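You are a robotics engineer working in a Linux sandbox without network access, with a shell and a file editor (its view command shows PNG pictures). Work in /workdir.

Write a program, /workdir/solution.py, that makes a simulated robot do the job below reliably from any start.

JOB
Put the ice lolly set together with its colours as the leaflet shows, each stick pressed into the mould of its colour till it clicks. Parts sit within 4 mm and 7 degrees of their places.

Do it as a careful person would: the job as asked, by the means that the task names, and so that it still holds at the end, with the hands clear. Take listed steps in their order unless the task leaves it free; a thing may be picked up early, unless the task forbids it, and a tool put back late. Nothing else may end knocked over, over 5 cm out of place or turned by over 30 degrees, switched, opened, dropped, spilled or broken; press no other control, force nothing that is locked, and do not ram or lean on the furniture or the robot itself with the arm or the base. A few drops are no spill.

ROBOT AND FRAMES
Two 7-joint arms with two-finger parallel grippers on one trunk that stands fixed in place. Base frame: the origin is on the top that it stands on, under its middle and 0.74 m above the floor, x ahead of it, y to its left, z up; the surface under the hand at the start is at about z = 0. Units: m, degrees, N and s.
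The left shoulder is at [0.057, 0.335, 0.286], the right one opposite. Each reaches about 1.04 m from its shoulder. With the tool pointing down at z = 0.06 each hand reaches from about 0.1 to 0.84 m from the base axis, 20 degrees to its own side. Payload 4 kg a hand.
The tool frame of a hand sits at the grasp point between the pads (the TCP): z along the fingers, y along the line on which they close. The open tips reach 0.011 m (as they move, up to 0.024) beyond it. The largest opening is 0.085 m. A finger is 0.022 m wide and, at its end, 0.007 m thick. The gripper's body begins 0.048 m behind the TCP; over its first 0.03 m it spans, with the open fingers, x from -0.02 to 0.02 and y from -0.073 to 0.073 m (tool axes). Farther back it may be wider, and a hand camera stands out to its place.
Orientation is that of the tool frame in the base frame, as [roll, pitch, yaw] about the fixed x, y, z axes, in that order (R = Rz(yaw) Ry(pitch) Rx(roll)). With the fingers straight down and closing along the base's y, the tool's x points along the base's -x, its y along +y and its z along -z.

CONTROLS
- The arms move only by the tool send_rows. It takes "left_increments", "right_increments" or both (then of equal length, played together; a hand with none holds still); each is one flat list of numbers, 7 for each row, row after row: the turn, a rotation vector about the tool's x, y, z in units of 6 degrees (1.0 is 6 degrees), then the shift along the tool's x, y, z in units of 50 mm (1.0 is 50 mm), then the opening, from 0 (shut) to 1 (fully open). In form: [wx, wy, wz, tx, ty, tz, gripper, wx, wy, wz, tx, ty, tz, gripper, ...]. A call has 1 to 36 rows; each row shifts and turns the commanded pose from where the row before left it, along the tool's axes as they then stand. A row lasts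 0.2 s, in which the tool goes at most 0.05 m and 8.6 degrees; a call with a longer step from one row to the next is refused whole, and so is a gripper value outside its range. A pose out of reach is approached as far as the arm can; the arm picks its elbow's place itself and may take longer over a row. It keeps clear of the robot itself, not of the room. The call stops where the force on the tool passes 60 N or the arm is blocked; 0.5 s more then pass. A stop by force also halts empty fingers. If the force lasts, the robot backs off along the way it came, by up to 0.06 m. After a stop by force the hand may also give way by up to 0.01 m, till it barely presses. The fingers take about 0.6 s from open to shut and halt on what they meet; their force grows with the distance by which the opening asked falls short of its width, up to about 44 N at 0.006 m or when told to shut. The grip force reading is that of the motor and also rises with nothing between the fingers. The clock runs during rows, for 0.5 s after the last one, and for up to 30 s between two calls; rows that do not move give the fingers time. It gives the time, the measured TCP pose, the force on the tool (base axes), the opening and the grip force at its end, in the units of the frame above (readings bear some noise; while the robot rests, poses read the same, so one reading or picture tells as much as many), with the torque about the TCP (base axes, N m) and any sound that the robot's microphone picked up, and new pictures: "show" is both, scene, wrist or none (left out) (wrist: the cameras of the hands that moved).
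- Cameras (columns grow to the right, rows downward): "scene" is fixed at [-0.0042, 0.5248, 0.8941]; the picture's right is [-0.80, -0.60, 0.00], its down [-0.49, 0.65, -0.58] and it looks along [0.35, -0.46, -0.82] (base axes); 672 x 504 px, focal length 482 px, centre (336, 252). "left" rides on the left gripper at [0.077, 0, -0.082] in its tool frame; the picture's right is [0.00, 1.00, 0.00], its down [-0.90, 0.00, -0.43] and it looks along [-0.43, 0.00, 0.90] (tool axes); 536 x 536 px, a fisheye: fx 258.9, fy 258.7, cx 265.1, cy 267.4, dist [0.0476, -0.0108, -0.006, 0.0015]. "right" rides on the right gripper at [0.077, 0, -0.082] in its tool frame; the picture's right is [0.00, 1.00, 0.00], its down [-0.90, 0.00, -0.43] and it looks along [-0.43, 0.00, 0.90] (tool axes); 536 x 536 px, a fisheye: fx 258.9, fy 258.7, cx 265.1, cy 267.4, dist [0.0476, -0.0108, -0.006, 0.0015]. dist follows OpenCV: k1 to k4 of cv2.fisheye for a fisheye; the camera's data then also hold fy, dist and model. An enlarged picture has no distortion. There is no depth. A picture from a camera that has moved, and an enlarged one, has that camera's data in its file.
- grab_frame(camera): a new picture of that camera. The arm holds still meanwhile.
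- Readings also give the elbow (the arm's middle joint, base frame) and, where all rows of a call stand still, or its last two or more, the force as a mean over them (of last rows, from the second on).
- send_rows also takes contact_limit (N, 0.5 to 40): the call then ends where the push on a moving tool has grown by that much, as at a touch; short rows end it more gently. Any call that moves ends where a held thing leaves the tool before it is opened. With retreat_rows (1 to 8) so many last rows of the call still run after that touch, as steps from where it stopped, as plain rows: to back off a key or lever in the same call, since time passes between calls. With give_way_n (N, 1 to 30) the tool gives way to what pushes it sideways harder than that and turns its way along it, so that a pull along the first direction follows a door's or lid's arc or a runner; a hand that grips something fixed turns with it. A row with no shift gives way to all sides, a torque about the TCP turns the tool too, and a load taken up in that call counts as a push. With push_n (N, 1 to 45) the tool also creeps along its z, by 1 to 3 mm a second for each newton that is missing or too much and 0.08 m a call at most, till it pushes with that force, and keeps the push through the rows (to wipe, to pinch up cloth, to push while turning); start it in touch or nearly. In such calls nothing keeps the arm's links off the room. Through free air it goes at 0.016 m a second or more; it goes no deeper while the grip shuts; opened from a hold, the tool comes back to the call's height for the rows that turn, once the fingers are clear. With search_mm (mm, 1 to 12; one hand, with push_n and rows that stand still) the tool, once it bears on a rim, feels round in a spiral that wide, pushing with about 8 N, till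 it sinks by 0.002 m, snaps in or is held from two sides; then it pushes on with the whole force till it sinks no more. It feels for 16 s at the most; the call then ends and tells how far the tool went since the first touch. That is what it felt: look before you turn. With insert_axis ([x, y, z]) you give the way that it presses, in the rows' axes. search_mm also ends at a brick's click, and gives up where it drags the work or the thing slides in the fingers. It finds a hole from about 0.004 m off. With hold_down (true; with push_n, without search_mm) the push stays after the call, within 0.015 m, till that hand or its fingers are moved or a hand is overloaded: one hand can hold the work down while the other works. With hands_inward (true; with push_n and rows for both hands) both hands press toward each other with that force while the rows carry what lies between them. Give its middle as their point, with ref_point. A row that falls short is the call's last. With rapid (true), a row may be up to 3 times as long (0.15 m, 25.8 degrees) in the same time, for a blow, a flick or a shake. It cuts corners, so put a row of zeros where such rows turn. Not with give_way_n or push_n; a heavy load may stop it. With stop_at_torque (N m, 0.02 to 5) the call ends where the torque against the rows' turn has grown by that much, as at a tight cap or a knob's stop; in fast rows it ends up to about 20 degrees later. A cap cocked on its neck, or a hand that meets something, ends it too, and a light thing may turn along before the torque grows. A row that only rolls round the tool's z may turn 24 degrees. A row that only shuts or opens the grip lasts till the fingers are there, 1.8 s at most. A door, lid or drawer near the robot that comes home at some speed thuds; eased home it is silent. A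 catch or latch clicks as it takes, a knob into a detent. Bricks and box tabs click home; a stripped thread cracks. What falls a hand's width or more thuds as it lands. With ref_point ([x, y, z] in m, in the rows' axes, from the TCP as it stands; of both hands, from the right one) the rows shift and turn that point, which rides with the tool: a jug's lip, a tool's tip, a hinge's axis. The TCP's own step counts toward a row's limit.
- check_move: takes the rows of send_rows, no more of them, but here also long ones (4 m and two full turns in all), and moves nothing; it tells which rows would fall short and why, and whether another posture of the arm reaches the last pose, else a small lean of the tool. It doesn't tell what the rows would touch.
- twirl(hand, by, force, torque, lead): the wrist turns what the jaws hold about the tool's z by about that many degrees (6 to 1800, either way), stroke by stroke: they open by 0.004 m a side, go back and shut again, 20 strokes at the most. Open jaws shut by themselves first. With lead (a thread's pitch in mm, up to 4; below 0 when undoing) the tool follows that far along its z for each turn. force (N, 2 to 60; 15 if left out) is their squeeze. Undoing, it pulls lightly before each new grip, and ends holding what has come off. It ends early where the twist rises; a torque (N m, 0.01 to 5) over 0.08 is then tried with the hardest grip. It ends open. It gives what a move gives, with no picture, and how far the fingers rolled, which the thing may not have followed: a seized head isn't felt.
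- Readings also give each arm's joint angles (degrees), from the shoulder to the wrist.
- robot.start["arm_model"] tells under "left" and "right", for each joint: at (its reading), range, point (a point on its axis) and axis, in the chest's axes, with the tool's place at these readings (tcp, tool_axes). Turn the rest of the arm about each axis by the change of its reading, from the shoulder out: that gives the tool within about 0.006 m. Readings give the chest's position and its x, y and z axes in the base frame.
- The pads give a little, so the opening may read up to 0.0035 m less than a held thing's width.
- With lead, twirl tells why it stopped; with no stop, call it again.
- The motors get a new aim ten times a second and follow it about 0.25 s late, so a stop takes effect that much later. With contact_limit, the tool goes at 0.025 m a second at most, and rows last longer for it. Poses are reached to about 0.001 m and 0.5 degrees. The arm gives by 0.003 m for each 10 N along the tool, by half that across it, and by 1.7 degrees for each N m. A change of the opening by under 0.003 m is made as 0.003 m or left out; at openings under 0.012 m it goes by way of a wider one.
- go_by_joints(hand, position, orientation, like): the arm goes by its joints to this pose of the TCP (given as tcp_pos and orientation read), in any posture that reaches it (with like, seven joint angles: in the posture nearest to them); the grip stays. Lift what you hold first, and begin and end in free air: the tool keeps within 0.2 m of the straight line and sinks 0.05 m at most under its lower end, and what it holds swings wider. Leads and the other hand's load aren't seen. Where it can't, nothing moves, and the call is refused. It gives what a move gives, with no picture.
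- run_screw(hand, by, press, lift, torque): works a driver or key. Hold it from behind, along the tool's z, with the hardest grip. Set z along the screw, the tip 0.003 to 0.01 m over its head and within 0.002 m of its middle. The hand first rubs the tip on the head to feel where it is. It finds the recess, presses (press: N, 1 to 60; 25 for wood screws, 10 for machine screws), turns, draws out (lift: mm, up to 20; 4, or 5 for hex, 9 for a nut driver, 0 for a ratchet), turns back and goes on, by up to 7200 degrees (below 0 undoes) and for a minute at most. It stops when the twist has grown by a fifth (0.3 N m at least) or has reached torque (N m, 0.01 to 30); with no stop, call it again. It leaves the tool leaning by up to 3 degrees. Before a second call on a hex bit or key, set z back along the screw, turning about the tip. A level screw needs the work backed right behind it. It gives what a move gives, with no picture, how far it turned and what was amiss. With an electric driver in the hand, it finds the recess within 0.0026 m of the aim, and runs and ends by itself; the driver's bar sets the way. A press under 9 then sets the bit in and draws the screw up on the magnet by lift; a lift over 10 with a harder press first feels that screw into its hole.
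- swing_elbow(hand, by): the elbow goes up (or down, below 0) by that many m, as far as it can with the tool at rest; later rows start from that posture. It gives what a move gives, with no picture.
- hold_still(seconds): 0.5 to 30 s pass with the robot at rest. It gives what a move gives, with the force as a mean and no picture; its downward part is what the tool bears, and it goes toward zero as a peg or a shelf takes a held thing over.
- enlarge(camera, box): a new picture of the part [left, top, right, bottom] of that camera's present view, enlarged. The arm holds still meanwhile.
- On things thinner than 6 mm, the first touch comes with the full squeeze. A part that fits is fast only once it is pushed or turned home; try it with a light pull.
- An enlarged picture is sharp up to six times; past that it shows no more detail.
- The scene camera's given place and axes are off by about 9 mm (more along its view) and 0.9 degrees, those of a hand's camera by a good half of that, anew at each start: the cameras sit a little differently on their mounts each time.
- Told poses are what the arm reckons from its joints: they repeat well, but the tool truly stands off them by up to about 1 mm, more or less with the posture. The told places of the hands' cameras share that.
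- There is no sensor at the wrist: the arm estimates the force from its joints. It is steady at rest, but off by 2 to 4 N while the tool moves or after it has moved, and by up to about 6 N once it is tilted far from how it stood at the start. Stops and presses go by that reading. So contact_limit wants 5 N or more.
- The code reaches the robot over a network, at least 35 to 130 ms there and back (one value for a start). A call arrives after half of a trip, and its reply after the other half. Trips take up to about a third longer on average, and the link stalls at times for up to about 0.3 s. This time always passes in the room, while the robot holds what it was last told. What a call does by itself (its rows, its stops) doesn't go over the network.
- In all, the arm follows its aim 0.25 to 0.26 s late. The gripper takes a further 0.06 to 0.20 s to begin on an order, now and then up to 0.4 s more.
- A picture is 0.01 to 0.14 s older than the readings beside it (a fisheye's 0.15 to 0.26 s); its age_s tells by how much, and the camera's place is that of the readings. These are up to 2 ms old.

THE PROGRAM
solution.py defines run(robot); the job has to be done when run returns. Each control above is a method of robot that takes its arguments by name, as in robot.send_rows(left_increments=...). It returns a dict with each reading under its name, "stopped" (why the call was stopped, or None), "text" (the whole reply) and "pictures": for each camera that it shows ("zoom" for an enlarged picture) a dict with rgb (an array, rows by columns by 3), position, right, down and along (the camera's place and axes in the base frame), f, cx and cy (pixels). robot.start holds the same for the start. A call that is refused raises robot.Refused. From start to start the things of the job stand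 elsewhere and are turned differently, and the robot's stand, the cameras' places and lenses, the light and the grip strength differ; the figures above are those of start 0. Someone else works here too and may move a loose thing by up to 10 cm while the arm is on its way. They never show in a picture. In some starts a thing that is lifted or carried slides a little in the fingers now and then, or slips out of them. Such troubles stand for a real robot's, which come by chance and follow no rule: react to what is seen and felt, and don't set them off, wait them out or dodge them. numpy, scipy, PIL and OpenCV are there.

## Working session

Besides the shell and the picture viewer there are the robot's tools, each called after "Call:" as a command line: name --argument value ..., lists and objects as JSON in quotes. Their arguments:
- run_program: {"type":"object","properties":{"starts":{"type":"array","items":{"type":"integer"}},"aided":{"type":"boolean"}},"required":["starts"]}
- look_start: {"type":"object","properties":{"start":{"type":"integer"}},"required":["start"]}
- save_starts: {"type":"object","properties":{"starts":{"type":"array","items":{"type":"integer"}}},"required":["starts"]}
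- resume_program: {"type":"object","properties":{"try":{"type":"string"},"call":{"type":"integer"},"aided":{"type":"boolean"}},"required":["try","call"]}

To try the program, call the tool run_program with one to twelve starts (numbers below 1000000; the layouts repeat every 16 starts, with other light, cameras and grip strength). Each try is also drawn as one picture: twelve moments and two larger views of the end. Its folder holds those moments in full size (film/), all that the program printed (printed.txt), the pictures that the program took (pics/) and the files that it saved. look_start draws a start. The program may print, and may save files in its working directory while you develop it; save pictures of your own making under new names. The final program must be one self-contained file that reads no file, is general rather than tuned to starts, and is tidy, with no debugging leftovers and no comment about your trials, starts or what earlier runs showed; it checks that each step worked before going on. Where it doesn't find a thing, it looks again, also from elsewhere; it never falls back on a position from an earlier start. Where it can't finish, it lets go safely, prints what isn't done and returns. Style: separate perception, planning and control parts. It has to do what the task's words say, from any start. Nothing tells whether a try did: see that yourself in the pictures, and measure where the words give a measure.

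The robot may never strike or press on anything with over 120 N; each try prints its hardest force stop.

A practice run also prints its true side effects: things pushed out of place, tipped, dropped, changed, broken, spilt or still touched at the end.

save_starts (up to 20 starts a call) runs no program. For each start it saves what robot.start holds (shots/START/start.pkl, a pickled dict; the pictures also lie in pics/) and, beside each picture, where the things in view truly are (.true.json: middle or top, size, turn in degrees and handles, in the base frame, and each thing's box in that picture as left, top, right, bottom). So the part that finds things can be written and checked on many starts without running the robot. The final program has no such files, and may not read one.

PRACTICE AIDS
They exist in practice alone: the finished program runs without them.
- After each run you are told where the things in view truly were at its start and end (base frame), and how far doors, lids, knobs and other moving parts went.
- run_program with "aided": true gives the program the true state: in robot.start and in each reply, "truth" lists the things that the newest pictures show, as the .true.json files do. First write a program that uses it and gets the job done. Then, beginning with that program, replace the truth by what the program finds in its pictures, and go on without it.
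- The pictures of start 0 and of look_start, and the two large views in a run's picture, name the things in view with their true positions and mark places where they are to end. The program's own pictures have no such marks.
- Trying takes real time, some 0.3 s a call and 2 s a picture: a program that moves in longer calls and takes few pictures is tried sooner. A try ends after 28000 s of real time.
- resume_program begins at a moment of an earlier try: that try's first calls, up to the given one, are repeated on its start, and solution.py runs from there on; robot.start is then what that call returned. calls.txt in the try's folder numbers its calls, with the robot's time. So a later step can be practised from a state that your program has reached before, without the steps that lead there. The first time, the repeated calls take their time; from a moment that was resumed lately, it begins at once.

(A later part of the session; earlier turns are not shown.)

Call:
run_program --starts '[76,84,81,80,69,70,71,72,73,75,77,79]'

```text
start 76: the program ran to its end; ended at 1334 s after 888 calls; force stops 0; side effects: none; picture: runs/027_start76/film.png
truly, at the start (base frame, m): lolly stand base middle [0.364, -0.109, 0.008], turned 128.0 degrees; stand end middle [0.169, 0.244, 0.028], turned -65.0 degrees; stand end middle [0.148, 0.094, 0.028], turned 175.0 degrees; mould rack middle [0.668, -0.148, 0.014], turned -113.0 degrees; red lolly mould middle [0.096, -0.068, 0.04], turned -143.0 degrees; orange lolly mould middle [-0.035, 0.187, 0.04], turned 96.0 degrees; yellow lolly mould middle [0.4, 0.071, 0.04], turned -174.0 degrees; green lolly mould middle [0.088, 0.104, 0.04], turned -138.0 degrees; blue lolly mould middle [0.044, 0.214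, 0.04], turned -170.0 degrees; purple lolly mould middle [0.19, -0.049, 0.04], turned 121.0 degrees; red lolly stick middle [0.793, 0.077, 0.018], turned -37.0 degrees; orange lolly stick middle [0.612, 0.234, 0.018], turned -104.0 degrees; yellow lolly stick middle [0.334, 0.211, 0.018], turned -142.0 degrees; green lolly stick middle [0.736, 0.304, 0.018], turned -178.0 degrees; blue lolly stick middle [0.487, 0.175, 0.018], turned -146.0 degrees; purple lolly stick middle [0.567, 0.04, 0.018], turned -96.0 degrees
truly, at the end (base frame, m): lolly stand base middle [0.361, -0.11, 0.008], turned 129.0 degrees; stand end middle [0.289, -0.025, 0.033], turned -51.0 degrees; stand end middle [0.431, -0.197, 0.033], turned 130.0 degrees; mould rack middle [0.36, -0.111, 0.065], turned -51.0 degrees; red lolly mould middle [0.343, -0.04, 0.045], turned -51.0 degrees; orange lolly mould middle [0.384, -0.09, 0.045], turned -51.0 degrees; yellow lolly mould middle [0.428, -0.141, 0.045], turned 129.0 degrees; green lolly mould middle [0.292, -0.08, 0.045], turned 129.0 degrees; blue lolly mould middle [0.334, -0.131, 0.045], turned -51.0 degrees; purple lolly mould middle [0.377, -0.183, 0.045], turned 129.0 degrees; red lolly stick middle [0.343, -0.04, 0.075], turned 129.0 degrees; orange lolly stick middle [0.384, -0.09, 0.075], turned 130.0 degrees; yellow lolly stick middle [0.428, -0.141, 0.075], turned 129.0 degrees; green lolly stick middle [0.292, -0.08, 0.075], turned 129.0 degrees; blue lolly stick middle [0.334, -0.131, 0.075], turned 129.0 degrees; purple lolly stick middle [0.377, -0.183, 0.075], turned 129.0 degrees
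Looking everything over: the first end slipped out of the left hand.
Trying again: the rack did not go home.
The set is put together.

start 84: the program ran to its end; ended at 1581 s after 937 calls; force stops 0; side effects: none; picture: runs/027_start84/film.png
truly, at the start (base frame, m): lolly stand base middle [0.303, -0.083, 0.008], turned 177.0 degrees; stand end middle [0.494, 0.221, 0.028], turned -85.0 degrees; stand end middle [0.35, 0.191, 0.028], turned -37.0 degrees; mould rack middle [0.674, -0.126, 0.014], turned -115.0 degrees; red lolly mould middle [0.11, 0.056, 0.04], turned 169.0 degrees; orange lolly mould middle [0.086, 0.141, 0.04], turned 128.0 degrees; yellow lolly mould middle [0.235, 0.224, 0.04], turned 151.0 degrees; green lolly mould middle [0.193, 0.045, 0.04], turned -37.0 degrees; blue lolly mould middle [0.295, 0.106, 0.04], turned -175.0 degrees; purple lolly mould middle [0.047, 0.223, 0.04], turned -164.0 degrees; red lolly stick middle [0.664, 0.259, 0.018], turned 63.0 degrees; orange lolly stick middle [0.803, 0.083, 0.018], turned 170.0 degrees; yellow lolly stick middle [0.817, 0.146, 0.018], turned -135.0 degrees; green lolly stick middle [0.583, 0.149, 0.052], turned 0.0 degrees; blue lolly stick middle [0.431, 0.113, 0.018], turned -176.0 degrees; purple lolly stick middle [0.772, 0.244, 0.018], turned -49.0 degrees
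truly, at the end (base frame, m): lolly stand base middle [0.304, -0.083, 0.008], turned 177.0 degrees; stand end middle [0.417, -0.087, 0.033], turned 177.0 degrees; stand end middle [0.193, -0.077, 0.033], turned -3.0 degrees; mould rack middle [0.305, -0.083, 0.065], turned 177.0 degrees; red lolly mould middle [0.242, -0.046, 0.045], turned 177.0 degrees; orange lolly mould middle [0.307, -0.049, 0.045], turned 177.0 degrees; yellow lolly mould middle [0.374, -0.052, 0.045], turned 177.0 degrees; green lolly mould middle [0.238, -0.112, 0.045], turned -3.0 degrees; blue lolly mould middle [0.305, -0.115, 0.045], turned 177.0 degrees; purple lolly mould middle [0.371, -0.119, 0.045], turned -3.0 degrees; red lolly stick middle [0.242, -0.046, 0.075], turned 178.0 degrees; orange lolly stick middle [0.307, -0.049, 0.075], turned -2.0 degrees; yellow lolly stick middle [0.374, -0.052, 0.075], turned 178.0 degrees; green lolly stick middle [0.238, -0.112, 0.075], turned -2.0 degrees; blue lolly stick middle [0.305, -0.115, 0.075], turned -2.0 degrees; purple lolly stick middle [0.371, -0.119, 0.075], turned 178.0 degrees
Looking everything over: the first end slipped out of the left hand.
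Looking everything over: the orange mould slipped out of the right hand.
Trying again: the orange stick needs another grip.
Trying again: it is unclear how the yellow stick sits in the left hand.
Trying again: the yellow stick cannot go in as it is held.
The set is put together.

start 81: the program ran to its end; ended at 1123 s after 718 calls; force stops 0; side effects: none; picture: runs/027_start81/film.png
truly, at the start (base frame, m): lolly stand base middle [0.36, 0.243, 0.008], turned -4.0 degrees; stand end middle [0.315, 0.374, 0.028], turned -58.0 degrees; stand end middle [0.497, 0.096, 0.028], turned 53.0 degrees; mould rack middle [0.154, -0.061, 0.014], turned -84.0 degrees; red lolly mould middle [0.577, 0.553, 0.04], turned -163.0 degrees; orange lolly mould middle [0.455, 0.522, 0.04], turned 113.0 degrees; yellow lolly mould middle [0.194, 0.472, 0.04], turned 112.0 degrees; green lolly mould middle [0.325, 0.505, 0.04], turned -53.0 degrees; blue lolly mould middle [0.54, 0.342, 0.04], turned 5.0 degrees; purple lolly mould middle [0.354, 0.566, 0.04], turned 12.0 degrees; red lolly stick middle [0.326, 0.101, 0.018], turned 61.0 degrees; orange lolly stick middle [0.278, -0.205, 0.018], turned -176.0 degrees; yellow lolly stick middle [0.463, 0.029, 0.018], turned 114.0 degrees; green lolly stick middle [0.305, 0.003, 0.018], turned -179.0 degrees; blue lolly stick middle [0.585, -0.16, 0.018], turned 102.0 degrees; purple lolly stick middle [0.358, -0.14, 0.018], turned 174.0 degrees
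truly, at the end (base frame, m): lolly stand base middle [0.36, 0.243, 0.008], turned -4.0 degrees; stand end middle [0.249, 0.253, 0.033], turned -5.0 degrees; stand end middle [0.472, 0.234, 0.033], turned -5.0 degrees; mould rack middle [0.36, 0.244, 0.065], turned -5.0 degrees; red lolly mould middle [0.424, 0.205, 0.045], turned 176.0 degrees; orange lolly mould middle [0.357, 0.21, 0.045], turned -5.0 degrees; yellow lolly mould middle [0.292, 0.217, 0.045], turned -4.0 degrees; green lolly mould middle [0.429, 0.271, 0.045], turned 175.0 degrees; blue lolly mould middle [0.364, 0.277, 0.045], turned -5.0 degrees; purple lolly mould middle [0.296, 0.282, 0.045], turned -5.0 degrees; red lolly stick middle [0.424, 0.205, 0.075], turned 177.0 degrees; orange lolly stick middle [0.357, 0.21, 0.075], turned 175.0 degrees; yellow lolly stick middle [0.292, 0.217, 0.075], turned 175.0 degrees; green lolly stick middle [0.429, 0.271, 0.075], turned 175.0 degrees; blue lolly stick middle [0.364, 0.277, 0.075], turned 177.0 degrees; purple lolly stick middle [0.296, 0.282, 0.075], turned 175.0 degrees
The set is put together.

start 80: the program ran to its end; ended at 1182 s after 851 calls; force stops 0; side effects: none; picture: runs/027_start80/film.png
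truly, at the start (base frame, m): lolly stand base middle [0.321, 0.125, 0.008], turned -105.0 degrees; stand end middle [0.471, 0.056, 0.028], turned -3.0 degrees; stand end middle [0.471, 0.185, 0.028], turned 16.0 degrees; mould rack middle [0.32, -0.218, 0.014], turned -92.0 degrees; red lolly mould middle [0.274, 0.368, 0.04], turned -70.0 degrees; orange lolly mould middle [0.383, 0.509, 0.04], turned 22.0 degrees; yellow lolly mould middle [0.289, 0.492, 0.04], turned -119.0 degrees; green lolly mould middle [0.537, 0.265, 0.04], turned -167.0 degrees; blue lolly mould middle [0.467, 0.476, 0.04], turned -29.0 degrees; purple lolly mould middle [0.402, 0.385, 0.04], turned -117.0 degrees; red lolly stick middle [0.585, 0.101, 0.018], turned -147.0 degrees; orange lolly stick middle [0.205, -0.151, 0.018], turned -54.0 degrees; yellow lolly stick middle [0.443, -0.35, 0.018], turned -126.0 degrees; green lolly stick middle [0.504, -0.05, 0.018], turned -124.0 degrees; blue lolly stick middle [0.594, -0.303, 0.018], turned -159.0 degrees; purple lolly stick middle [0.591, -0.151, 0.018], turned 67.0 degrees
truly, at the end (base frame, m): lolly stand base middle [0.322, 0.125, 0.008], turned -106.0 degrees; stand end middle [0.291, 0.016, 0.033], turned 74.0 degrees; stand end middle [0.352, 0.233, 0.033], turned 74.0 degrees; mould rack middle [0.321, 0.124, 0.065], turned -105.0 degrees; red lolly mould middle [0.37, 0.181, 0.045], turned -105.0 degrees; orange lolly mould middle [0.352, 0.117, 0.045], turned 75.0 degrees; yellow lolly mould middle [0.335, 0.051, 0.045], turned 74.0 degrees; green lolly mould middle [0.306, 0.197, 0.045], turned -105.0 degrees; blue lolly mould middle [0.289, 0.132, 0.045], turned -105.0 degrees; purple lolly mould middle [0.272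, 0.068, 0.046], turned -105.0 degrees; red lolly stick middle [0.37, 0.18, 0.075], turned 75.0 degrees; orange lolly stick middle [0.352, 0.117, 0.075], turned 75.0 degrees; yellow lolly stick middle [0.335, 0.051, 0.075], turned 74.0 degrees; green lolly stick middle [0.306, 0.197, 0.075], turned -106.0 degrees; blue lolly stick middle [0.289, 0.132, 0.075], turned 74.0 degrees; purple lolly stick middle [0.272, 0.069, 0.076], turned 74.0 degrees
Trying again: the second end did not go home.
Looking everything over: the rack slipped out of the left hand.
The set is put together.

start 69: the program ran to its end; ended at 1146 s after 726 calls; force stops 0; side effects: none; picture: runs/027_start69/film.png
truly, at the start (base frame, m): lolly stand base middle [0.299, 0.196, 0.008], turned 6.0 degrees; stand end middle [0.49, 0.185, 0.028], turned 166.0 degrees; stand end middle [0.551, 0.32, 0.028], turned 55.0 degrees; mould rack middle [0.18, -0.106, 0.014], turned 121.0 degrees; red lolly mould middle [0.44, 0.472, 0.04], turned -164.0 degrees; orange lolly mould middle [0.277, 0.357, 0.04], turned 80.0 degrees; yellow lolly mould middle [0.383, 0.313, 0.04], turned 14.0 degrees; green lolly mould middle [0.465, 0.588, 0.04], turned -5.0 degrees; blue lolly mould middle [0.376, 0.406, 0.04], turned -26.0 degrees; purple lolly mould middle [0.563, 0.201, 0.04], turned -142.0 degrees; red lolly stick middle [0.519, -0.233, 0.018], turned -33.0 degrees; orange lolly stick middle [0.533, 0.064, 0.018], turned -74.0 degrees; yellow lolly stick middle [0.401, 0.061, 0.018], turned -147.0 degrees; green lolly stick middle [0.405, -0.043, 0.05], turned -91.0 degrees; blue lolly stick middle [0.615, -0.06, 0.018], turned 106.0 degrees; purple lolly stick middle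 [0.441, -0.105, 0.052], turned -90.0 degrees
truly, at the end (base frame, m): lolly stand base middle [0.299, 0.196, 0.008], turned 6.0 degrees; stand end middle [0.188, 0.184, 0.033], turned -174.0 degrees; stand end middle [0.411, 0.208, 0.033], turned 6.0 degrees; mould rack middle [0.3, 0.195, 0.065], turned 6.0 degrees; red lolly mould middle [0.37, 0.17, 0.045], turned -174.0 degrees; orange lolly mould middle [0.304, 0.163, 0.045], turned 6.0 degrees; yellow lolly mould middle [0.238, 0.155, 0.045], turned 6.0 degrees; green lolly mould middle [0.363, 0.236, 0.046], turned -174.0 degrees; blue lolly mould middle [0.297, 0.228, 0.045], turned 6.0 degrees; purple lolly mould middle [0.23, 0.22, 0.045], turned 6.0 degrees; red lolly stick middle [0.37, 0.17, 0.075], turned 6.0 degrees; orange lolly stick middle [0.304, 0.163, 0.075], turned -175.0 degrees; yellow lolly stick middle [0.238, 0.155, 0.075], turned -174.0 degrees; green lolly stick middle [0.362, 0.236, 0.076], turned 6.0 degrees; blue lolly stick middle [0.297, 0.228, 0.075], turned -174.0 degrees; purple lolly stick middle [0.23, 0.22, 0.075], turned 6.0 degrees
Trying again: the rack is not where it was.
solution.py:438: RuntimeWarning: divide by zero encountered in divide
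  return total, (red - green) / total, ((red + green) / 2 - blue) / total
The set is put together.

start 70: the program ran to its end; ended at 1541 s after 905 calls; force stops 0; side effects: none; picture: runs/027_start70/film.png
truly, at the start (base frame, m): lolly stand base middle [0.399, -0.055, 0.008], turned 91.0 degrees; stand end middle [0.142, -0.027, 0.028], turned 33.0 degrees; stand end middle [0.231, -0.112, 0.028], turned -144.0 degrees; mould rack middle [0.569, -0.156, 0.014], turned -74.0 degrees; red lolly mould middle [0.184, 0.167, 0.04], turned 135.0 degrees; orange lolly mould middle [0.244, 0.039, 0.04], turned 95.0 degrees; yellow lolly mould middle [0.366, 0.188, 0.04], turned -128.0 degrees; green lolly mould middle [0.048, 0.15, 0.04], turned -166.0 degrees; blue lolly mould middle [0.186, 0.066, 0.04], turned 0.0 degrees; purple lolly mould middle [0.015, 0.206, 0.04], turned 166.0 degrees; red lolly stick middle [0.624, 0.228, 0.018], turned 84.0 degrees; orange lolly stick middle [0.691, 0.339, 0.018], turned -159.0 degrees; yellow lolly stick middle [0.34, 0.009, 0.023], turned 101.0 degrees; green lolly stick middle [0.468, 0.148, 0.018], turned -63.0 degrees; blue lolly stick middle [0.787, -0.146, 0.018], turned 115.0 degrees; purple lolly stick middle [0.799, 0.161, 0.018], turned -8.0 degrees
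truly, at the end (base frame, m): lolly stand base middle [0.399, -0.055, 0.008], turned 91.0 degrees; stand end middle [0.397, 0.058, 0.033], turned 91.0 degrees; stand end middle [0.401, -0.166, 0.033], turned -89.0 degrees; mould rack middle [0.4, -0.054, 0.065], turned -89.0 degrees; red lolly mould middle [0.432, 0.013, 0.045], turned 91.0 degrees; orange lolly mould middle [0.433, -0.053, 0.045], turned 91.0 degrees; yellow lolly mould middle [0.435, -0.119, 0.045], turned 91.0 degrees; green lolly mould middle [0.366, 0.011, 0.045], turned -89.0 degrees; blue lolly mould middle [0.366, -0.055, 0.045], turned -89.0 degrees; purple lolly mould middle [0.368, -0.119, 0.045], turned 91.0 degrees; red lolly stick middle [0.432, 0.013, 0.075], turned 91.0 degrees; orange lolly stick middle [0.433, -0.053, 0.075], turned 91.0 degrees; yellow lolly stick middle [0.435, -0.119, 0.075], turned 91.0 degrees; green lolly stick middle [0.366, 0.011, 0.075], turned 91.0 degrees; blue lolly stick middle [0.366, -0.055, 0.075], turned -89.0 degrees; purple lolly stick middle [0.368, -0.119, 0.075], turned 91.0 degrees
Trying again: the orange stick cannot go in as it is held.
Looking everything over: the blue stick slipped out of the right hand.
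Trying again: it is unclear how the blue stick sits in the right hand.
Trying again: it is unclear how the blue stick sits in the right hand.
Trying again: it is unclear how the blue stick sits in the right hand.
The set is put together.

start 71: the program ran to its end; ended at 1187 s after 736 calls; force stops 0; side effects: none; picture: runs/027_start71/film.png
truly, at the start (base frame, m): lolly stand base middle [0.252, 0.237, 0.008], turned -1.0 degrees; stand end middle [0.456, 0.27, 0.028], turned -29.0 degrees; stand end middle [0.304, 0.069, 0.028], turned 19.0 degrees; mould rack middle [0.197, -0.149, 0.014], turned -98.0 degrees; red lolly mould middle [0.319, 0.497, 0.04], turned 6.0 degrees; orange lolly mould middle [0.578, 0.376, 0.04], turned -6.0 degrees; yellow lolly mould middle [0.497, 0.373, 0.04], turned 155.0 degrees; green lolly mould middle [0.547, 0.557, 0.04], turned 115.0 degrees; blue lolly mould middle [0.282, 0.373, 0.04], turned -66.0 degrees; purple lolly mould middle [0.38, 0.395, 0.04], turned 97.0 degrees; red lolly stick middle [0.335, -0.21, 0.018], turned -92.0 degrees; orange lolly stick middle [0.551, 0.068, 0.018], turned 30.0 degrees; yellow lolly stick middle [0.385, -0.065, 0.018], turned -26.0 degrees; green lolly stick middle [0.594, -0.206, 0.018], turned -124.0 degrees; blue lolly stick middle [0.574, 0.186, 0.018], turned 172.0 degrees; purple lolly stick middle [0.403, 0.068, 0.018], turned -99.0 degrees
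truly, at the end (base frame, m): lolly stand base middle [0.252, 0.238, 0.008], turned -1.0 degrees; stand end middle [0.364, 0.237, 0.033], turned -1.0 degrees; stand end middle [0.14, 0.241, 0.033], turned 179.0 degrees; mould rack middle [0.252, 0.24, 0.065], turned -1.0 degrees; red lolly mould middle [0.318, 0.205, 0.045], turned -1.0 degrees; orange lolly mould middle [0.25, 0.207, 0.045], turned 179.0 degrees; yellow lolly mould middle [0.184, 0.208, 0.045], turned 179.0 degrees; green lolly mould middle [0.319, 0.272, 0.045], turned -1.0 degrees; blue lolly mould middle [0.253, 0.273, 0.045], turned -1.0 degrees; purple lolly mould middle [0.187, 0.274, 0.045], turned -1.0 degrees; red lolly stick middle [0.318, 0.205, 0.075], turned 180.0 degrees; orange lolly stick middle [0.25, 0.207, 0.075], turned 179.0 degrees; yellow lolly stick middle [0.184, 0.208, 0.075], turned 179.0 degrees; green lolly stick middle [0.319, 0.272, 0.075], turned 179.0 degrees; blue lolly stick middle [0.253, 0.273, 0.075], turned 179.0 degrees; purple lolly stick middle [0.187, 0.274, 0.075], turned 179.0 degrees
Trying again: the rack is not where it was.
The set is put together.

start 72: the program ran to its end; ended at 1381 s after 831 calls; force stops 0; side effects: none; picture: runs/027_start72/film.png
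truly, at the start (base frame, m): lolly stand base middle [0.278, -0.23, 0.008], turned -176.0 degrees; stand end middle [0.345, -0.058, 0.028], turned 4.0 degrees; stand end middle [0.336, -0.366, 0.028], turned 154.0 degrees; mould rack middle [0.238, -0.574, 0.014], turned -8.0 degrees; red lolly mould middle [0.521, -0.025, 0.04], turned -167.0 degrees; orange lolly mould middle [0.265, -0.062, 0.04], turned -149.0 degrees; yellow lolly mould middle [0.58, 0.118, 0.04], turned 61.0 degrees; green lolly mould middle [0.455, 0.137, 0.04], turned -25.0 degrees; blue lolly mould middle [0.497, -0.097, 0.04], turned 106.0 degrees; purple lolly mould middle [0.334, 0.081, 0.04], turned -6.0 degrees; red lolly stick middle [0.551, -0.673, 0.016], turned 48.0 degrees; orange lolly stick middle [0.651, -0.578, 0.018], turned -168.0 degrees; yellow lolly stick middle [0.587, -0.319, 0.018], turned -41.0 degrees; green lolly stick middle [0.491, -0.231, 0.018], turned 18.0 degrees; blue lolly stick middle [0.578, -0.456, 0.018], turned -103.0 degrees; purple lolly stick middle [0.472, -0.356, 0.018], turned -92.0 degrees
truly, at the end (base frame, m): lolly stand base middle [0.278, -0.232, 0.008], turned -177.0 degrees; stand end middle [0.39, -0.226, 0.033], turned -177.0 degrees; stand end middle [0.166, -0.239, 0.033], turned -176.0 degrees; mould rack middle [0.279, -0.233, 0.065], turned 3.0 degrees; red lolly mould middle [0.346, -0.263, 0.045], turned -177.0 degrees; orange lolly mould middle [0.281, -0.265, 0.045], turned -177.0 degrees; yellow lolly mould middle [0.215, -0.271, 0.045], turned 3.0 degrees; green lolly mould middle [0.343, -0.196, 0.045], turned 4.0 degrees; blue lolly mould middle [0.278, -0.2, 0.045], turned 3.0 degrees; purple lolly mould middle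 [0.21, -0.203, 0.045], turned 3.0 degrees; red lolly stick middle [0.346, -0.263, 0.075], turned 3.0 degrees; orange lolly stick middle [0.281, -0.265, 0.075], turned 5.0 degrees; yellow lolly stick middle [0.215, -0.271, 0.075], turned -177.0 degrees; green lolly stick middle [0.343, -0.196, 0.075], turned 3.0 degrees; blue lolly stick middle [0.278, -0.2, 0.075], turned 3.0 degrees; purple lolly stick middle [0.21, -0.203, 0.075], turned -176.0 degrees
Looking everything over: the purple stick slipped out of the left hand.
Trying again: the purple stick needs another grip.
Looking everything over: the purple stick slipped out of the left hand.
The set is put together.

start 73: the program ran to its end; ended at 1617 s after 931 calls; force stops 0; side effects: none; picture: runs/027_start73/film.png
truly, at the start (base frame, m): lolly stand base middle [0.274, 0.106, 0.008], turned -95.0 degrees; stand end middle [0.414, 0.082, 0.028], turned 10.0 degrees; stand end middle [0.477, 0.026, 0.028], turned 148.0 degrees; mould rack middle [0.27, -0.168, 0.014], turned -92.0 degrees; red lolly mould middle [0.424, 0.222, 0.04], turned 91.0 degrees; orange lolly mould middle [0.325, 0.452, 0.04], turned -114.0 degrees; yellow lolly mould middle [0.347, 0.281, 0.04], turned 150.0 degrees; green lolly mould middle [0.304, 0.348, 0.04], turned -30.0 degrees; blue lolly mould middle [0.236, 0.342, 0.04], turned -42.0 degrees; purple lolly mould middle [0.45, 0.551, 0.04], turned -162.0 degrees; red lolly stick middle [0.516, -0.112, 0.018], turned -139.0 degrees; orange lolly stick middle [0.509, -0.3, 0.018], turned 112.0 degrees; yellow lolly stick middle [0.516, 0.228, 0.018], turned 75.0 degrees; green lolly stick middle [0.543, -0.213, 0.018], turned 179.0 degrees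; blue lolly stick middle [0.12, -0.08, 0.018], turned 94.0 degrees; purple lolly stick middle [0.392, -0.313, 0.018], turned -81.0 degrees
truly, at the end (base frame, m): lolly stand base middle [0.274, 0.106, 0.008], turned -95.0 degrees; stand end middle [0.283, 0.217, 0.033], turned 85.0 degrees; stand end middle [0.264, -0.006, 0.033], turned 85.0 degrees; mould rack middle [0.273, 0.105, 0.065], turned -95.0 degrees; red lolly mould middle [0.312, 0.167, 0.045], turned 85.0 degrees; orange lolly mould middle [0.304, 0.103, 0.045], turned -95.0 degrees; yellow lolly mould middle [0.299, 0.037, 0.045], turned 85.0 degrees; green lolly mould middle [0.244, 0.173, 0.045], turned -95.0 degrees; blue lolly mould middle [0.239, 0.108, 0.045], turned -94.0 degrees; purple lolly mould middle [0.234, 0.041, 0.045], turned 85.0 degrees; red lolly stick middle [0.312, 0.167, 0.075], turned 85.0 degrees; orange lolly stick middle [0.304, 0.103, 0.075], turned 85.0 degrees; yellow lolly stick middle [0.299, 0.037, 0.075], turned 85.0 degrees; green lolly stick middle [0.244, 0.173, 0.075], turned 85.0 degrees; blue lolly stick middle [0.239, 0.108, 0.075], turned 85.0 degrees; purple lolly stick middle [0.234, 0.041, 0.075], turned 85.0 degrees
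Looking everything over: the second end slipped out of the right hand.
Looking everything over: the green mould slipped out of the left hand.
Looking everything over: the purple mould slipped out of the left hand.
Looking everything over: there is no way to bring the purple mould to its place.
The set is put together.

start 75: the program ran to its end; ended at 1248 s after 812 calls; force stops 0; side effects: none; picture: runs/027_start75/film.png
truly, at the start (base frame, m): lolly stand base middle [0.22, 0.025, 0.008], turned 3.0 degrees; stand end middle [0.342, 0.362, 0.028], turned 65.0 degrees; stand end middle [0.404, 0.146, 0.028], turned 175.0 degrees; mould rack middle [0.178, -0.189, 0.014], turned -4.0 degrees; red lolly mould middle [0.513, 0.305, 0.04], turned -67.0 degrees; orange lolly mould middle [0.463, 0.411, 0.04], turned -88.0 degrees; yellow lolly mould middle [0.166, 0.133, 0.04], turned 23.0 degrees; green lolly mould middle [0.372, 0.237, 0.04], turned 54.0 degrees; blue lolly mould middle [0.456, 0.297, 0.04], turned -90.0 degrees; purple lolly mould middle [0.482, 0.224, 0.04], turned -58.0 degrees; red lolly stick middle [0.45, -0.082, 0.018], turned 118.0 degrees; orange lolly stick middle [0.579, -0.292, 0.018], turned -42.0 degrees; yellow lolly stick middle [0.528, -0.068, 0.018], turned -6.0 degrees; green lolly stick middle [0.388, -0.067, 0.018], turned 79.0 degrees; blue lolly stick middle [0.524, -0.256, 0.018], turned -172.0 degrees; purple lolly stick middle [0.51, -0.143, 0.018], turned -128.0 degrees
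truly, at the end (base frame, m): lolly stand base middle [0.22, 0.024, 0.008], turned 3.0 degrees; stand end middle [0.109, 0.018, 0.033], turned -177.0 degrees; stand end middle [0.332, 0.031, 0.033], turned -176.0 degrees; mould rack middle [0.22, 0.024, 0.065], turned 3.0 degrees; red lolly mould middle [0.288, -0.006, 0.045], turned -177.0 degrees; orange lolly mould middle [0.222, -0.008, 0.045], turned -177.0 degrees; yellow lolly mould middle [0.155, -0.013, 0.045], turned 3.0 degrees; green lolly mould middle [0.284, 0.061, 0.045], turned 2.0 degrees; blue lolly mould middle [0.217, 0.057, 0.045], turned -177.0 degrees; purple lolly mould middle [0.153, 0.053, 0.045], turned -177.0 degrees; red lolly stick middle [0.288, -0.006, 0.075], turned 4.0 degrees; orange lolly stick middle [0.222, -0.008, 0.075], turned 3.0 degrees; yellow lolly stick middle [0.155, -0.013, 0.075], turned 3.0 degrees; green lolly stick middle [0.284, 0.061, 0.075], turned -177.0 degrees; blue lolly stick middle [0.218, 0.057, 0.075], turned 3.0 degrees; purple lolly stick middle [0.153, 0.053, 0.075], turned -177.0 degrees
Trying again: the rack is not where it was.
Trying again: the draining block is not where it was.
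The set is put together.

start 77: the program ran to its end; ended at 991 s after 665 calls; force stops 0; side effects: none; picture: runs/027_start77/film.png
truly, at the start (base frame, m): lolly stand base middle [0.283, 0.059, 0.008], turned -87.0 degrees; stand end middle [0.629, 0.378, 0.028], turned -177.0 degrees; stand end middle [0.532, -0.023, 0.028], turned -177.0 degrees; mould rack middle [0.209, -0.259, 0.014], turned -89.0 degrees; red lolly mould middle [0.454, 0.328, 0.04], turned -23.0 degrees; orange lolly mould middle [0.42, 0.427, 0.04], turned -52.0 degrees; yellow lolly mould middle [0.343, 0.267, 0.04], turned -97.0 degrees; green lolly mould middle [0.581, 0.499, 0.04], turned 18.0 degrees; blue lolly mould middle [0.412, 0.506, 0.04], turned 31.0 degrees; purple lolly mould middle [0.54, 0.283, 0.04], turned -89.0 degrees; red lolly stick middle [0.499, -0.277, 0.052], turned -90.0 degrees; orange lolly stick middle [0.584, -0.32, 0.018], turned 44.0 degrees; yellow lolly stick middle [0.573, -0.205, 0.018], turned 12.0 degrees; green lolly stick middle [0.435, 0.208, 0.018], turned 64.0 degrees; blue lolly stick middle [0.421, -0.01, 0.018], turned -104.0 degrees; purple lolly stick middle [0.336, -0.269, 0.018], turned -42.0 degrees
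truly, at the end (base frame, m): lolly stand base middle [0.282, 0.059, 0.008], turned -87.0 degrees; stand end middle [0.277, 0.171, 0.033], turned 93.0 degrees; stand end middle [0.287, -0.053, 0.033], turned 93.0 degrees; mould rack middle [0.281, 0.06, 0.065], turned -87.0 degrees; red lolly mould middle [0.311, 0.128, 0.045], turned -88.0 degrees; orange lolly mould middle [0.313, 0.06, 0.045], turned -87.0 degrees; yellow lolly mould middle [0.316, -0.006, 0.045], turned -87.0 degrees; green lolly mould middle [0.245, 0.124, 0.045], turned -86.0 degrees; blue lolly mould middle [0.247, 0.057, 0.045], turned -87.0 degrees; purple lolly mould middle [0.252, -0.006, 0.045], turned -87.0 degrees; red lolly stick middle [0.311, 0.128, 0.075], turned -87.0 degrees; orange lolly stick middle [0.313, 0.061, 0.075], turned 93.0 degrees; yellow lolly stick middle [0.316, -0.006, 0.075], turned 93.0 degrees; green lolly stick middle [0.245, 0.124, 0.075], turned 92.0 degrees; blue lolly stick middle [0.247, 0.057, 0.075], turned -89.0 degrees; purple lolly stick middle [0.252, -0.006, 0.075], turned -88.0 degrees
The set is put together.

start 79: the program ran to its end; ended at 1269 s after 750 calls; force stops 0; side effects: none; picture: runs/027_start79/film.png
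truly, at the start (base frame, m): lolly stand base middle [0.181, 0.131, 0.008], turned -75.0 degrees; stand end middle [0.494, -0.042, 0.028], turned -105.0 degrees; stand end middle [0.419, 0.205, 0.028], turned 14.0 degrees; mould rack middle [0.15, -0.13, 0.014], turned -4.0 degrees; red lolly mould middle [0.429, 0.441, 0.04], turned 117.0 degrees; orange lolly mould middle [0.241, 0.335, 0.04], turned -4.0 degrees; yellow lolly mould middle [0.473, 0.081, 0.04], turned 108.0 degrees; green lolly mould middle [0.543, 0.368, 0.04], turned 173.0 degrees; blue lolly mould middle [0.568, 0.072, 0.04], turned -128.0 degrees; purple lolly mould middle [0.515, 0.235, 0.04], turned 8.0 degrees; red lolly stick middle [0.349, -0.31, 0.018], turned -37.0 degrees; orange lolly stick middle [0.265, -0.293, 0.018], turned 2.0 degrees; yellow lolly stick middle [0.331, -0.007, 0.018], turned -17.0 degrees; green lolly stick middle [0.499, -0.133, 0.052], turned -90.0 degrees; blue lolly stick middle [0.624, -0.303, 0.018], turned -106.0 degrees; purple lolly stick middle [0.627, -0.243, 0.018], turned 30.0 degrees
truly, at the end (base frame, m): lolly stand base middle [0.181, 0.132, 0.008], turned -75.0 degrees; stand end middle [0.209, 0.023, 0.033], turned -75.0 degrees; stand end middle [0.152, 0.24, 0.033], turned 104.0 degrees; mould rack middle [0.18, 0.131, 0.065], turned -75.0 degrees; red lolly mould middle [0.195, 0.204, 0.045], turned 105.0 degrees; orange lolly mould middle [0.212, 0.14, 0.045], turned -75.0 degrees; yellow lolly mould middle [0.228, 0.076, 0.045], turned 105.0 degrees; green lolly mould middle [0.131, 0.186, 0.045], turned 105.0 degrees; blue lolly mould middle [0.148, 0.124, 0.045], turned -75.0 degrees; purple lolly mould middle [0.164, 0.058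, 0.045], turned -75.0 degrees; red lolly stick middle [0.195, 0.204, 0.075], turned -76.0 degrees; orange lolly stick middle [0.212, 0.14, 0.075], turned 105.0 degrees; yellow lolly stick middle [0.228, 0.076, 0.075], turned -76.0 degrees; green lolly stick middle [0.131, 0.186, 0.075], turned 105.0 degrees; blue lolly stick middle [0.148, 0.124, 0.075], turned -74.0 degrees; purple lolly stick middle [0.164, 0.058, 0.075], turned 105.0 degrees
Trying again: the left arm does not get where it should.
Looking everything over: the blue stick slipped out of the right hand.
Looking everything over: the purple stick slipped out of the right hand.
The set is put together.
```

```bash
cd /workdir; python dev/stays.py 027 2>&1 | tail -13; g(){ n=$(grep -n "$2" runs/027_start$1/log.txt | head -1 | cut -d: -f1); echo "== $1"; sed -n "$((n-$3)),$((n+$4))p" runs/027_start$1/log.txt | cut -c1-150; }; g 76 "rack did not go home" 34 14; g 80 "end did not go home" 30 14
```

```text
027_start69 aflet v209/209 q0.79 d5 block v208/209 q0.73 d2
027_start70 aflet v270/270 q0.74 d4 block v270/270 q0.84 d2
027_start71 aflet v211/225 q0.72 d2 block v207/225 q0.87 d1
027_start72 aflet v245/247 q0.77 d2 block v245/247 q0.79 d2
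027_start73 aflet v273/273 q0.78 d4 block v273/273 q0.90 d2
027_start75 aflet v229/229 q0.75 d4 block v213/229 q0.75 d1
027_start76 aflet v235/236 q0.76 d2 block v236/236 q0.85 d2
027_start77 aflet v204/204 q0.74 d3 block v204/204 q0.90 d1
027_start79 aflet v177/226 q0.79 d5 block v216/226 q0.78 d1
027_start80 aflet v221/223 q0.73 d4 block v223/223 q0.83 d2
027_start81 aflet v221/221 q0.74 d2 block v220/221 q0.87 d1
027_start84 aflet v279/280 q0.74 d4 block v280/280 q0.83 d1
== 76
  300    refit base v45 q0.88 f0.82 n335 (363.1 -109.2 0.3|-0.2 0.0 -51.8) shift [ 0.3  0.8  0.3 -0.1  0.1  0.2  0.1] 
  300    seated first end v45 q0.82 f0.78 n167 (430.9 -197.9 5.7|-0.6 0.4 -51.9) shift [-1.  -0.7  0.7 -0.1  0.8 -0.   0.3] 
  300    seated first end v45 q0.83 f0.75 n166 (430.1 -198.6 7.1|-2.1 0.4 -51.8) shift [-1.1 -0.8  2.1 -1.   1.9  0.   0.3] 
  300 PLAN #151 rack ('0.7', 'right p0 lean0 pen0', None, 'right p0 lean0 pen0') 0.1s
  305    refit rack v46 q0.93 f0.95 n464 (668.2 -147.2 0.9|-0.0 -0.1 67.1) shift [-0.9  0.2  0.9  0.1 -0.1 -0.1 -0.3] 
  308    refit rack v47 q0.91 f0.89 n973 (668.2 -147.6 1.2|-0.0 -0.1 67.1) shift [ 0.1 -0.4  1.2  0.1 -0.1 -0.  -0.5] 
  312    #160 send r {'contact_limit': 6.0} [ 667.9 -147.7   32.9] F [-0.1  0.1  0.2] w34.0 
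  315 PLAN #162 rack ('0.3', None, None, 'right p0 lean0 pen0') 0.0s
  318    held rack v49 q0.92 f0.94 n789 (520.7 15.4 170.2|0.1 -0.1 127.7) shift [ 0.1  0.7  0.9  0.2 -0.1  0.4 -0.1] 2.3s
  318    refit base v49 q0.75 f0.83 n103 (362.1 -108.6 0.1|-0.0 0.0 -52.0) shift [-1.   0.6  0.1 -0.   0.  -0.2  0.1] 
  324    held rack v50 q0.90 f0.88 n494 (363.3 -108.7 169.2|0.1 0.1 127.8) shift [-0.1 -0.1  0.1 -0.2  0.   0.1 -0. ] 1.2s
  332    held rack v51 q0.90 f0.90 n508 (361.9 -109.2 75.8|0.3 0.2 128.2) shift [ 0.1  0.6  0.1  0.1 -0.   0.1  0. ] 1.2s
  336   insert (361.7 -109.1 70.6|-0.0 -0.1 128.2) goal (362.3 -109.4 50.7|0.0 0.0 128.2)
  338    #178 send r {'contact_limit': 6.0} [ 360.6 -110.2   97.9] F [-1.7 -0.2 -0.3] w12.1 row 2 : 
  343    #184 send r {'contact_limit': 6.0} [ 362.  -109.7   97.9] F [-0.6 -0.2  0.1] w12.1 row 3 : 
  348    #190 send r {'contact_limit': 6.0} [ 359.6 -108.4   97.7] F [-0.8  0.5  0.9] w12.1 row 3 : 
  353    #196 send r {'contact_limit': 6.0} [ 363.  -111.7   97.9] F [-1.1 -0.2  0.8] w12.1 row 2 : 
  358    #202 send r {'contact_limit': 6.0} [ 360.9 -111.    97.9] F [-0.3  0.4  0.5] w12.1 row 2 : 
  363    #208 send r {'contact_limit': 6.0} [ 362.6 -109.3   93.1] F [-0.3  1.3  1.4] w12.1 row 4 : 
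  369    #214 send r {'contact_limit': 6.0} [ 360.8 -110.    92.3] F [-0.1  0.8 -2.1] w12.1 row 4 : 
  374    #220 send r {'contact_limit': 6.0} [ 361.6 -110.1   92.5] F [-0.6  0.3 -1.4] w12.1 row 4 : 
  379    #226 send r {'contact_limit': 6.0} [ 359.  -109.4   89.1] F [-0.2  0.4 -0.4] w12.1 row 5 : 
  381    #227 send r {'contact_limit': 10} [ 359.  -109.3   89.1] F [-1.1  0.4  0.2] w12.1 row 4 : 
  386    #233 send r {'contact_limit': 6.0} [ 364.  -110.8   98.4] F [-0.6  0.4 -0.8] w12.1 row 3 : 
  391    #239 send r {'contact_limit': 6.0} [ 361.8 -107.3   93.4] F [-1.  -0.1  0.8] w12.1 row 4 : 
  396    #245 send r {'contact_limit': 6.0} [ 361.2 -112.2   93.8] F [-0.9  1.9  0. ] w12.1 row 4 : 
  402    #251 send r {'contact_limit': 6.0} [ 358.  -112.5   89.3] F [0.8 2.2 0.7] w12.1 row 5 : 
  403    #252 send r {'contact_limit': 10} [ 357.3 -112.7   89.2] F [0.1 0.5 0.8] w12.1 row 4 : 
  408    #258 send r {'contact_limit': 6.0} [ 364.8 -108.    98. ] F [-1.3  0.5  0.7] w12.1 row 3 : 
  414    #264 send r {'contact_limit': 6.0} [ 359.5 -107.    97.9] F [ 0.   0.4 -0.4] w12.1 row 3 : 
  419    #270 send r {'contact_limit': 6.0} [ 364.6 -113.    98.4] F [-1.  -0.7 -0.4] w12.1 row 2 : 
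  424    #276 send r {'contact_limit': 6.0} [ 355.9 -114.9   93.9] F [-1.3  0.7  1.1] w12.1 row 4 : 
  430    #282 send r {'contact_limit': 6.0} [ 366.9 -105.3   93.2] F [0.2 1.  0.2] w12.1 row 4 : 
  430   inserted False [ 5.2  4.9 16.8]
  433 PRINT Trying again: the rack did not go home.
  433 PLAN #284 rack ('0.2', None, None, 'right p0 lean0 pen0') 0.0s
  435    held rack v53 q0.92 f0.93 n778 (519.4 13.9 171.4|0.1 0.1 128.2) shift [ 0.3  0.  -1.   0.1 -0.2  0.  -0.1] 2.4s
  435    refit base v53 q0.77 f0.92 n90 (359.3 -109.9 0.0|-0.0 -0.0 -50.5) shift [-2.9 -0.4  0.  -0.   0.   1.3  0. ] 
  441    held rack v54 q0.89 f0.91 n494 (361.9 -110.0 171.6|-0.0 0.1 128.2) shift [ 0.1 -0.1  0.  -0.1 -0.  -0.1 -0. ] 1.3s
  449    held rack v55 q0.93 f0.95 n498 (359.3 -109.7 75.3|0.2 0.2 129.1) shift [-0.1 -0.3  0.5  0.1 -0.   0.1 -0. ] 1.4s
  454   insert (359.9 -110.8 70.5|-0.3 0.2 129.6) goal (359.3 -109.9 50.7|0.0 0.0 129.5)
  459    #303 send r {'contact_limit': 6.0} [ 359.1 -110.8   83.1] F [-0.2  0.1  0.6] w12.1 row 5 : 
  459   inserted True [0.1 0.1 0.1]
  462    seated rack v56 q0.94 f0.97 n442 (359.1 -110.5 52.0|-0.3 0.3 -50.6) shift [-0.2 -0.6  1.3  0.   0.4 -0.  -0.5] 
  462    seated rack v56 q0.95 f0.99 n444 (359.1 -110.5 52.2|-0.3 0.2 -50.6) shift [-0.2 -0.6  1.5 -0.   0.4 -0.  -0.5] 
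  462 PLAN #306 orange mould ('2.0', 'right p1 lean0 pen0', None, 'right p1 lean0 pen0') 0.1s
  468    refit orange mould v58 q0.92 f0.97 n339 (-34.9 188.6 0.1|0.1 -0.0 96.1) shift [-0.5  0.6  0.1 -0.   0.1 -1.1 -0.5] 
  471    refit orange mould v60 q0.88 f0.84 n753 (-35.1 188.7 0.1|0.1 -0.0 96.3) shift [-0.2  0.1  0.1  0.   0.1  0.2 -0.7] 
  474    #317 send r {'contact_limit': 6.0} [-34.9 189.1  82.4] F [-0.4 -1.1 -0.3] w68.0 
== 80
  105    best purple mould v14 q0.64 f0.77 n608 (400.4 386.0 -0.2|-0.0 -0.0 63.5) shift [ 0.4  2.  -0.2  0.  -0.  27.9  0.2] 2.9s
  105 PLAN #28 second end ('1.2', 'left p0 lean0 pen0', None, 'left p0 lean0 pen0') 0.1s
  114    refit second end v16 q0.87 f0.93 n196 (469.0 186.2 0.2|-0.0 -0.0 16.2) shift [-1.1  0.9  0.2 -0.  -0.  -0.1  0.4] 
  116    refit second end v18 q0.89 f0.88 n412 (469.1 185.9 0.0|-0.0 -0.0 16.2) shift [ 0.1 -0.2  0.  -0.  -0.   0.   0.4] 
  121    #39 send l {'contact_limit': 6.0} [469.2 185.9  46.1] F [0.2 0.  1.3] w37.5 
  124 PLAN #41 second end ('1.0', None, None, 'left p0 lean0 pen0') 0.1s
  128    held second end v20 q0.85 f0.93 n187 (348.3 234.3 125.0|0.6 -0.7 75.0) shift [ 0.7  0.2 -4.8  0.6  6.2 -0.2  0.1] 0.6s
  128    refit base v20 q0.94 f0.99 n328 (319.3 125.9 -0.1|0.1 -0.0 -105.0) shift [-0.3  0.2 -0.3  0.  -0.  -0.1  0.3] 
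  133    held second end v22 q0.85 f0.94 n187 (347.4 233.8 28.7|-0.0 0.3 75.5) shift [-0.6 -0.2 -0.  -0.3  0.1  0.   0.1] 0.6s
  133    refit base v22 q0.82 f0.73 n303 (318.8 126.1 -0.4|-0.1 0.0 -105.1) shift [-0.5  0.1 -0.4  0.1  0.1 -0.2  0.1] 
  135   insert (348.3 234.1 24.4|-0.0 0.3 74.7) goal (348.1 234.2 5.0|0.0 0.0 74.9)
  140    #53 send l {'contact_limit': 6.0} [348.1 233.8  58.9] F [-0.1  0.   1.7] w15.9 row 6 : 
  145    #59 send l {'contact_limit': 6.0} [348. 234.  59.] F [-0.2  0.4  0.7] w15.9 row 6 : 
  151    #65 send l {'contact_limit': 6.0} [348.1 235.5  59.3] F [ 0.7 -0.4  1.6] w15.9 row 6 : 
  156    #71 send l {'contact_limit': 6.0} [347.5 233.5  58.9] F [-0.2  0.   1.1] w15.9 row 6 : 
  162    #77 send l {'contact_limit': 6.0} [347.3 234.6  59. ] F [ 0.5 -0.6  1.4] w15.9 row 6 : 
  167    #83 send l {'contact_limit': 6.0} [348.9 234.   58.5] F [ 0.3 -0.3  2.2] w15.9 row 6 : 
  173    #89 send l {'contact_limit': 6.0} [348.7 234.2  58.4] F [0.5 0.1 1.5] w15.9 row 6 : 
  178    #95 send l {'contact_limit': 6.0} [348.1 234.4  58.3] F [ 0.7 -0.5  2.1] w15.9 row 7 : 
  182    #98 send l {'contact_limit': 6.0} [347.6 235.2  58.6] F [ 0.9 -0.6  2.2] w15.9 row 7 : 
  187    #104 send l {'contact_limit': 6.0} [348.9 233.   67. ] F [-2.7  2.   1.5] w15.9 row 3 : 
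  192    #110 send l {'contact_limit': 6.0} [349.3 235.3  58.4] F [ 0.  -0.8  2.1] w15.9 row 6 : 
  198    #116 send l {'contact_limit': 6.0} [346.3 233.9  58.5] F [ 0.3 -0.3  1.5] w15.9 row 7 : 
  203    #122 send l {'contact_limit': 6.0} [346.1 235.1  58.3] F [0.7 0.4 0.7] w15.9 row 6 : 
  208    #128 send l {'contact_limit': 6.0} [349.7 234.1  66.8] F [-1.   0.5 -0.6] w15.9 row 2 : 
  214    #134 send l {'contact_limit': 6.0} [349.4 236.8  58.8] F [-0.2 -0.9  1.5] w15.9 row 6 : 
  219    #140 send l {'contact_limit': 6.0} [345.9 230.5  58.7] F [1.4 0.8 0.9] w15.9 row 4 : 
  224    #146 send l {'contact_limit': 6.0} [345.7 234.8  67.4] F [-0.4 -0.9 -0.5] w15.9 row 3 : 
  229    #152 send l {'contact_limit': 6.0} [351.3 233.3  66.9] F [-1.8 -0.8  0.2] w15.9 row 3 : 
  230   inserted False [ 3.5 -0.9 16.3]
  232 PRINT Trying again: the second end did not go home.
  232 PLAN #154 second end ('0.9', None, None, 'left p0 lean1 pen0') 0.1s
  233    held second end v24 q0.84 f0.92 n179 (347.9 234.1 118.1|0.7 0.1 74.6) shift [ 0.3 -0.  -3.1  0.   6.3 -0.1  0.1] 0.6s
  233    refit base v24 q0.91 f0.95 n367 (318.8 124.9 -0.0|0.0 -0.1 -105.8) shift [-0.1 -1.1 -0.  -0.1  0.  -0.7  0.3] 
  241    held second end v26 q0.84 f0.93 n186 (349.3 232.8 29.7|-0.3 -0.1 74.1) shift [ 0.1  0.  -0.3 -0.2  0.1  0.1 -0.1] 0.6s
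  241    refit base v26 q0.92 f0.97 n310 (319.6 124.9 0.1|-0.1 -0.0 -105.9) shift [ 0.8 -0.1  0.1  0.   0.1 -0.1  0.4] 
  243   insert (350.7 232.4 24.1|0.0 0.3 73.6) goal (350.3 232.6 5.0|0.0 0.0 74.1)
  249    #170 send l {'contact_limit': 6.0} [349.8 231.9  58.4] F [-0.4  0.2  2.3] w15.9 row 10 : 
  249   inserted True [-0.6 -0.7  0.3]
  251    refit base v28 q0.91 f0.85 n399 (319.1 124.8 -0.3|-0.0 -0.0 -105.8) shift [-0.5 -0.1 -0.3  0.   0.   0.1  0.4] 
  251    seated second end v28 q0.81 f0.89 n176 (350.2 232.3 4.5|-0.1 -0.1 -105.9) shift [ 0.7 -0.2 -0.5 -0.1  0.1 -0.1 -0.2] 
  251    seated second end v28 q0.81 f0.89 n175 (349.7 232.6 3.8|-0.6 0.1 -105.9) shift [ 0.4 -0.1 -1.2  0.2  0.5 -0.1 -0. ] 
  251 PLAN #174 first end ('0.8', 'left p0 lean0 pen0', None, 'left p0 lean0 pen0') 0.1s
  257    refit first end v30 q0.75 f0.77 n197 (468.4 57.3 0.0|-0.0 -0.0 -2.9) shift [-1.5  0.7  0.  -0.  -0.  -0.  -0. ] 
  259    refit first end v32 q0.82 f0.84 n413 (468.5 57.4 0.2|0.1 -0.0 -3.0) shift [ 0.2  0.1  0.2  0.1 -0.  -0.1  0. ] 
```

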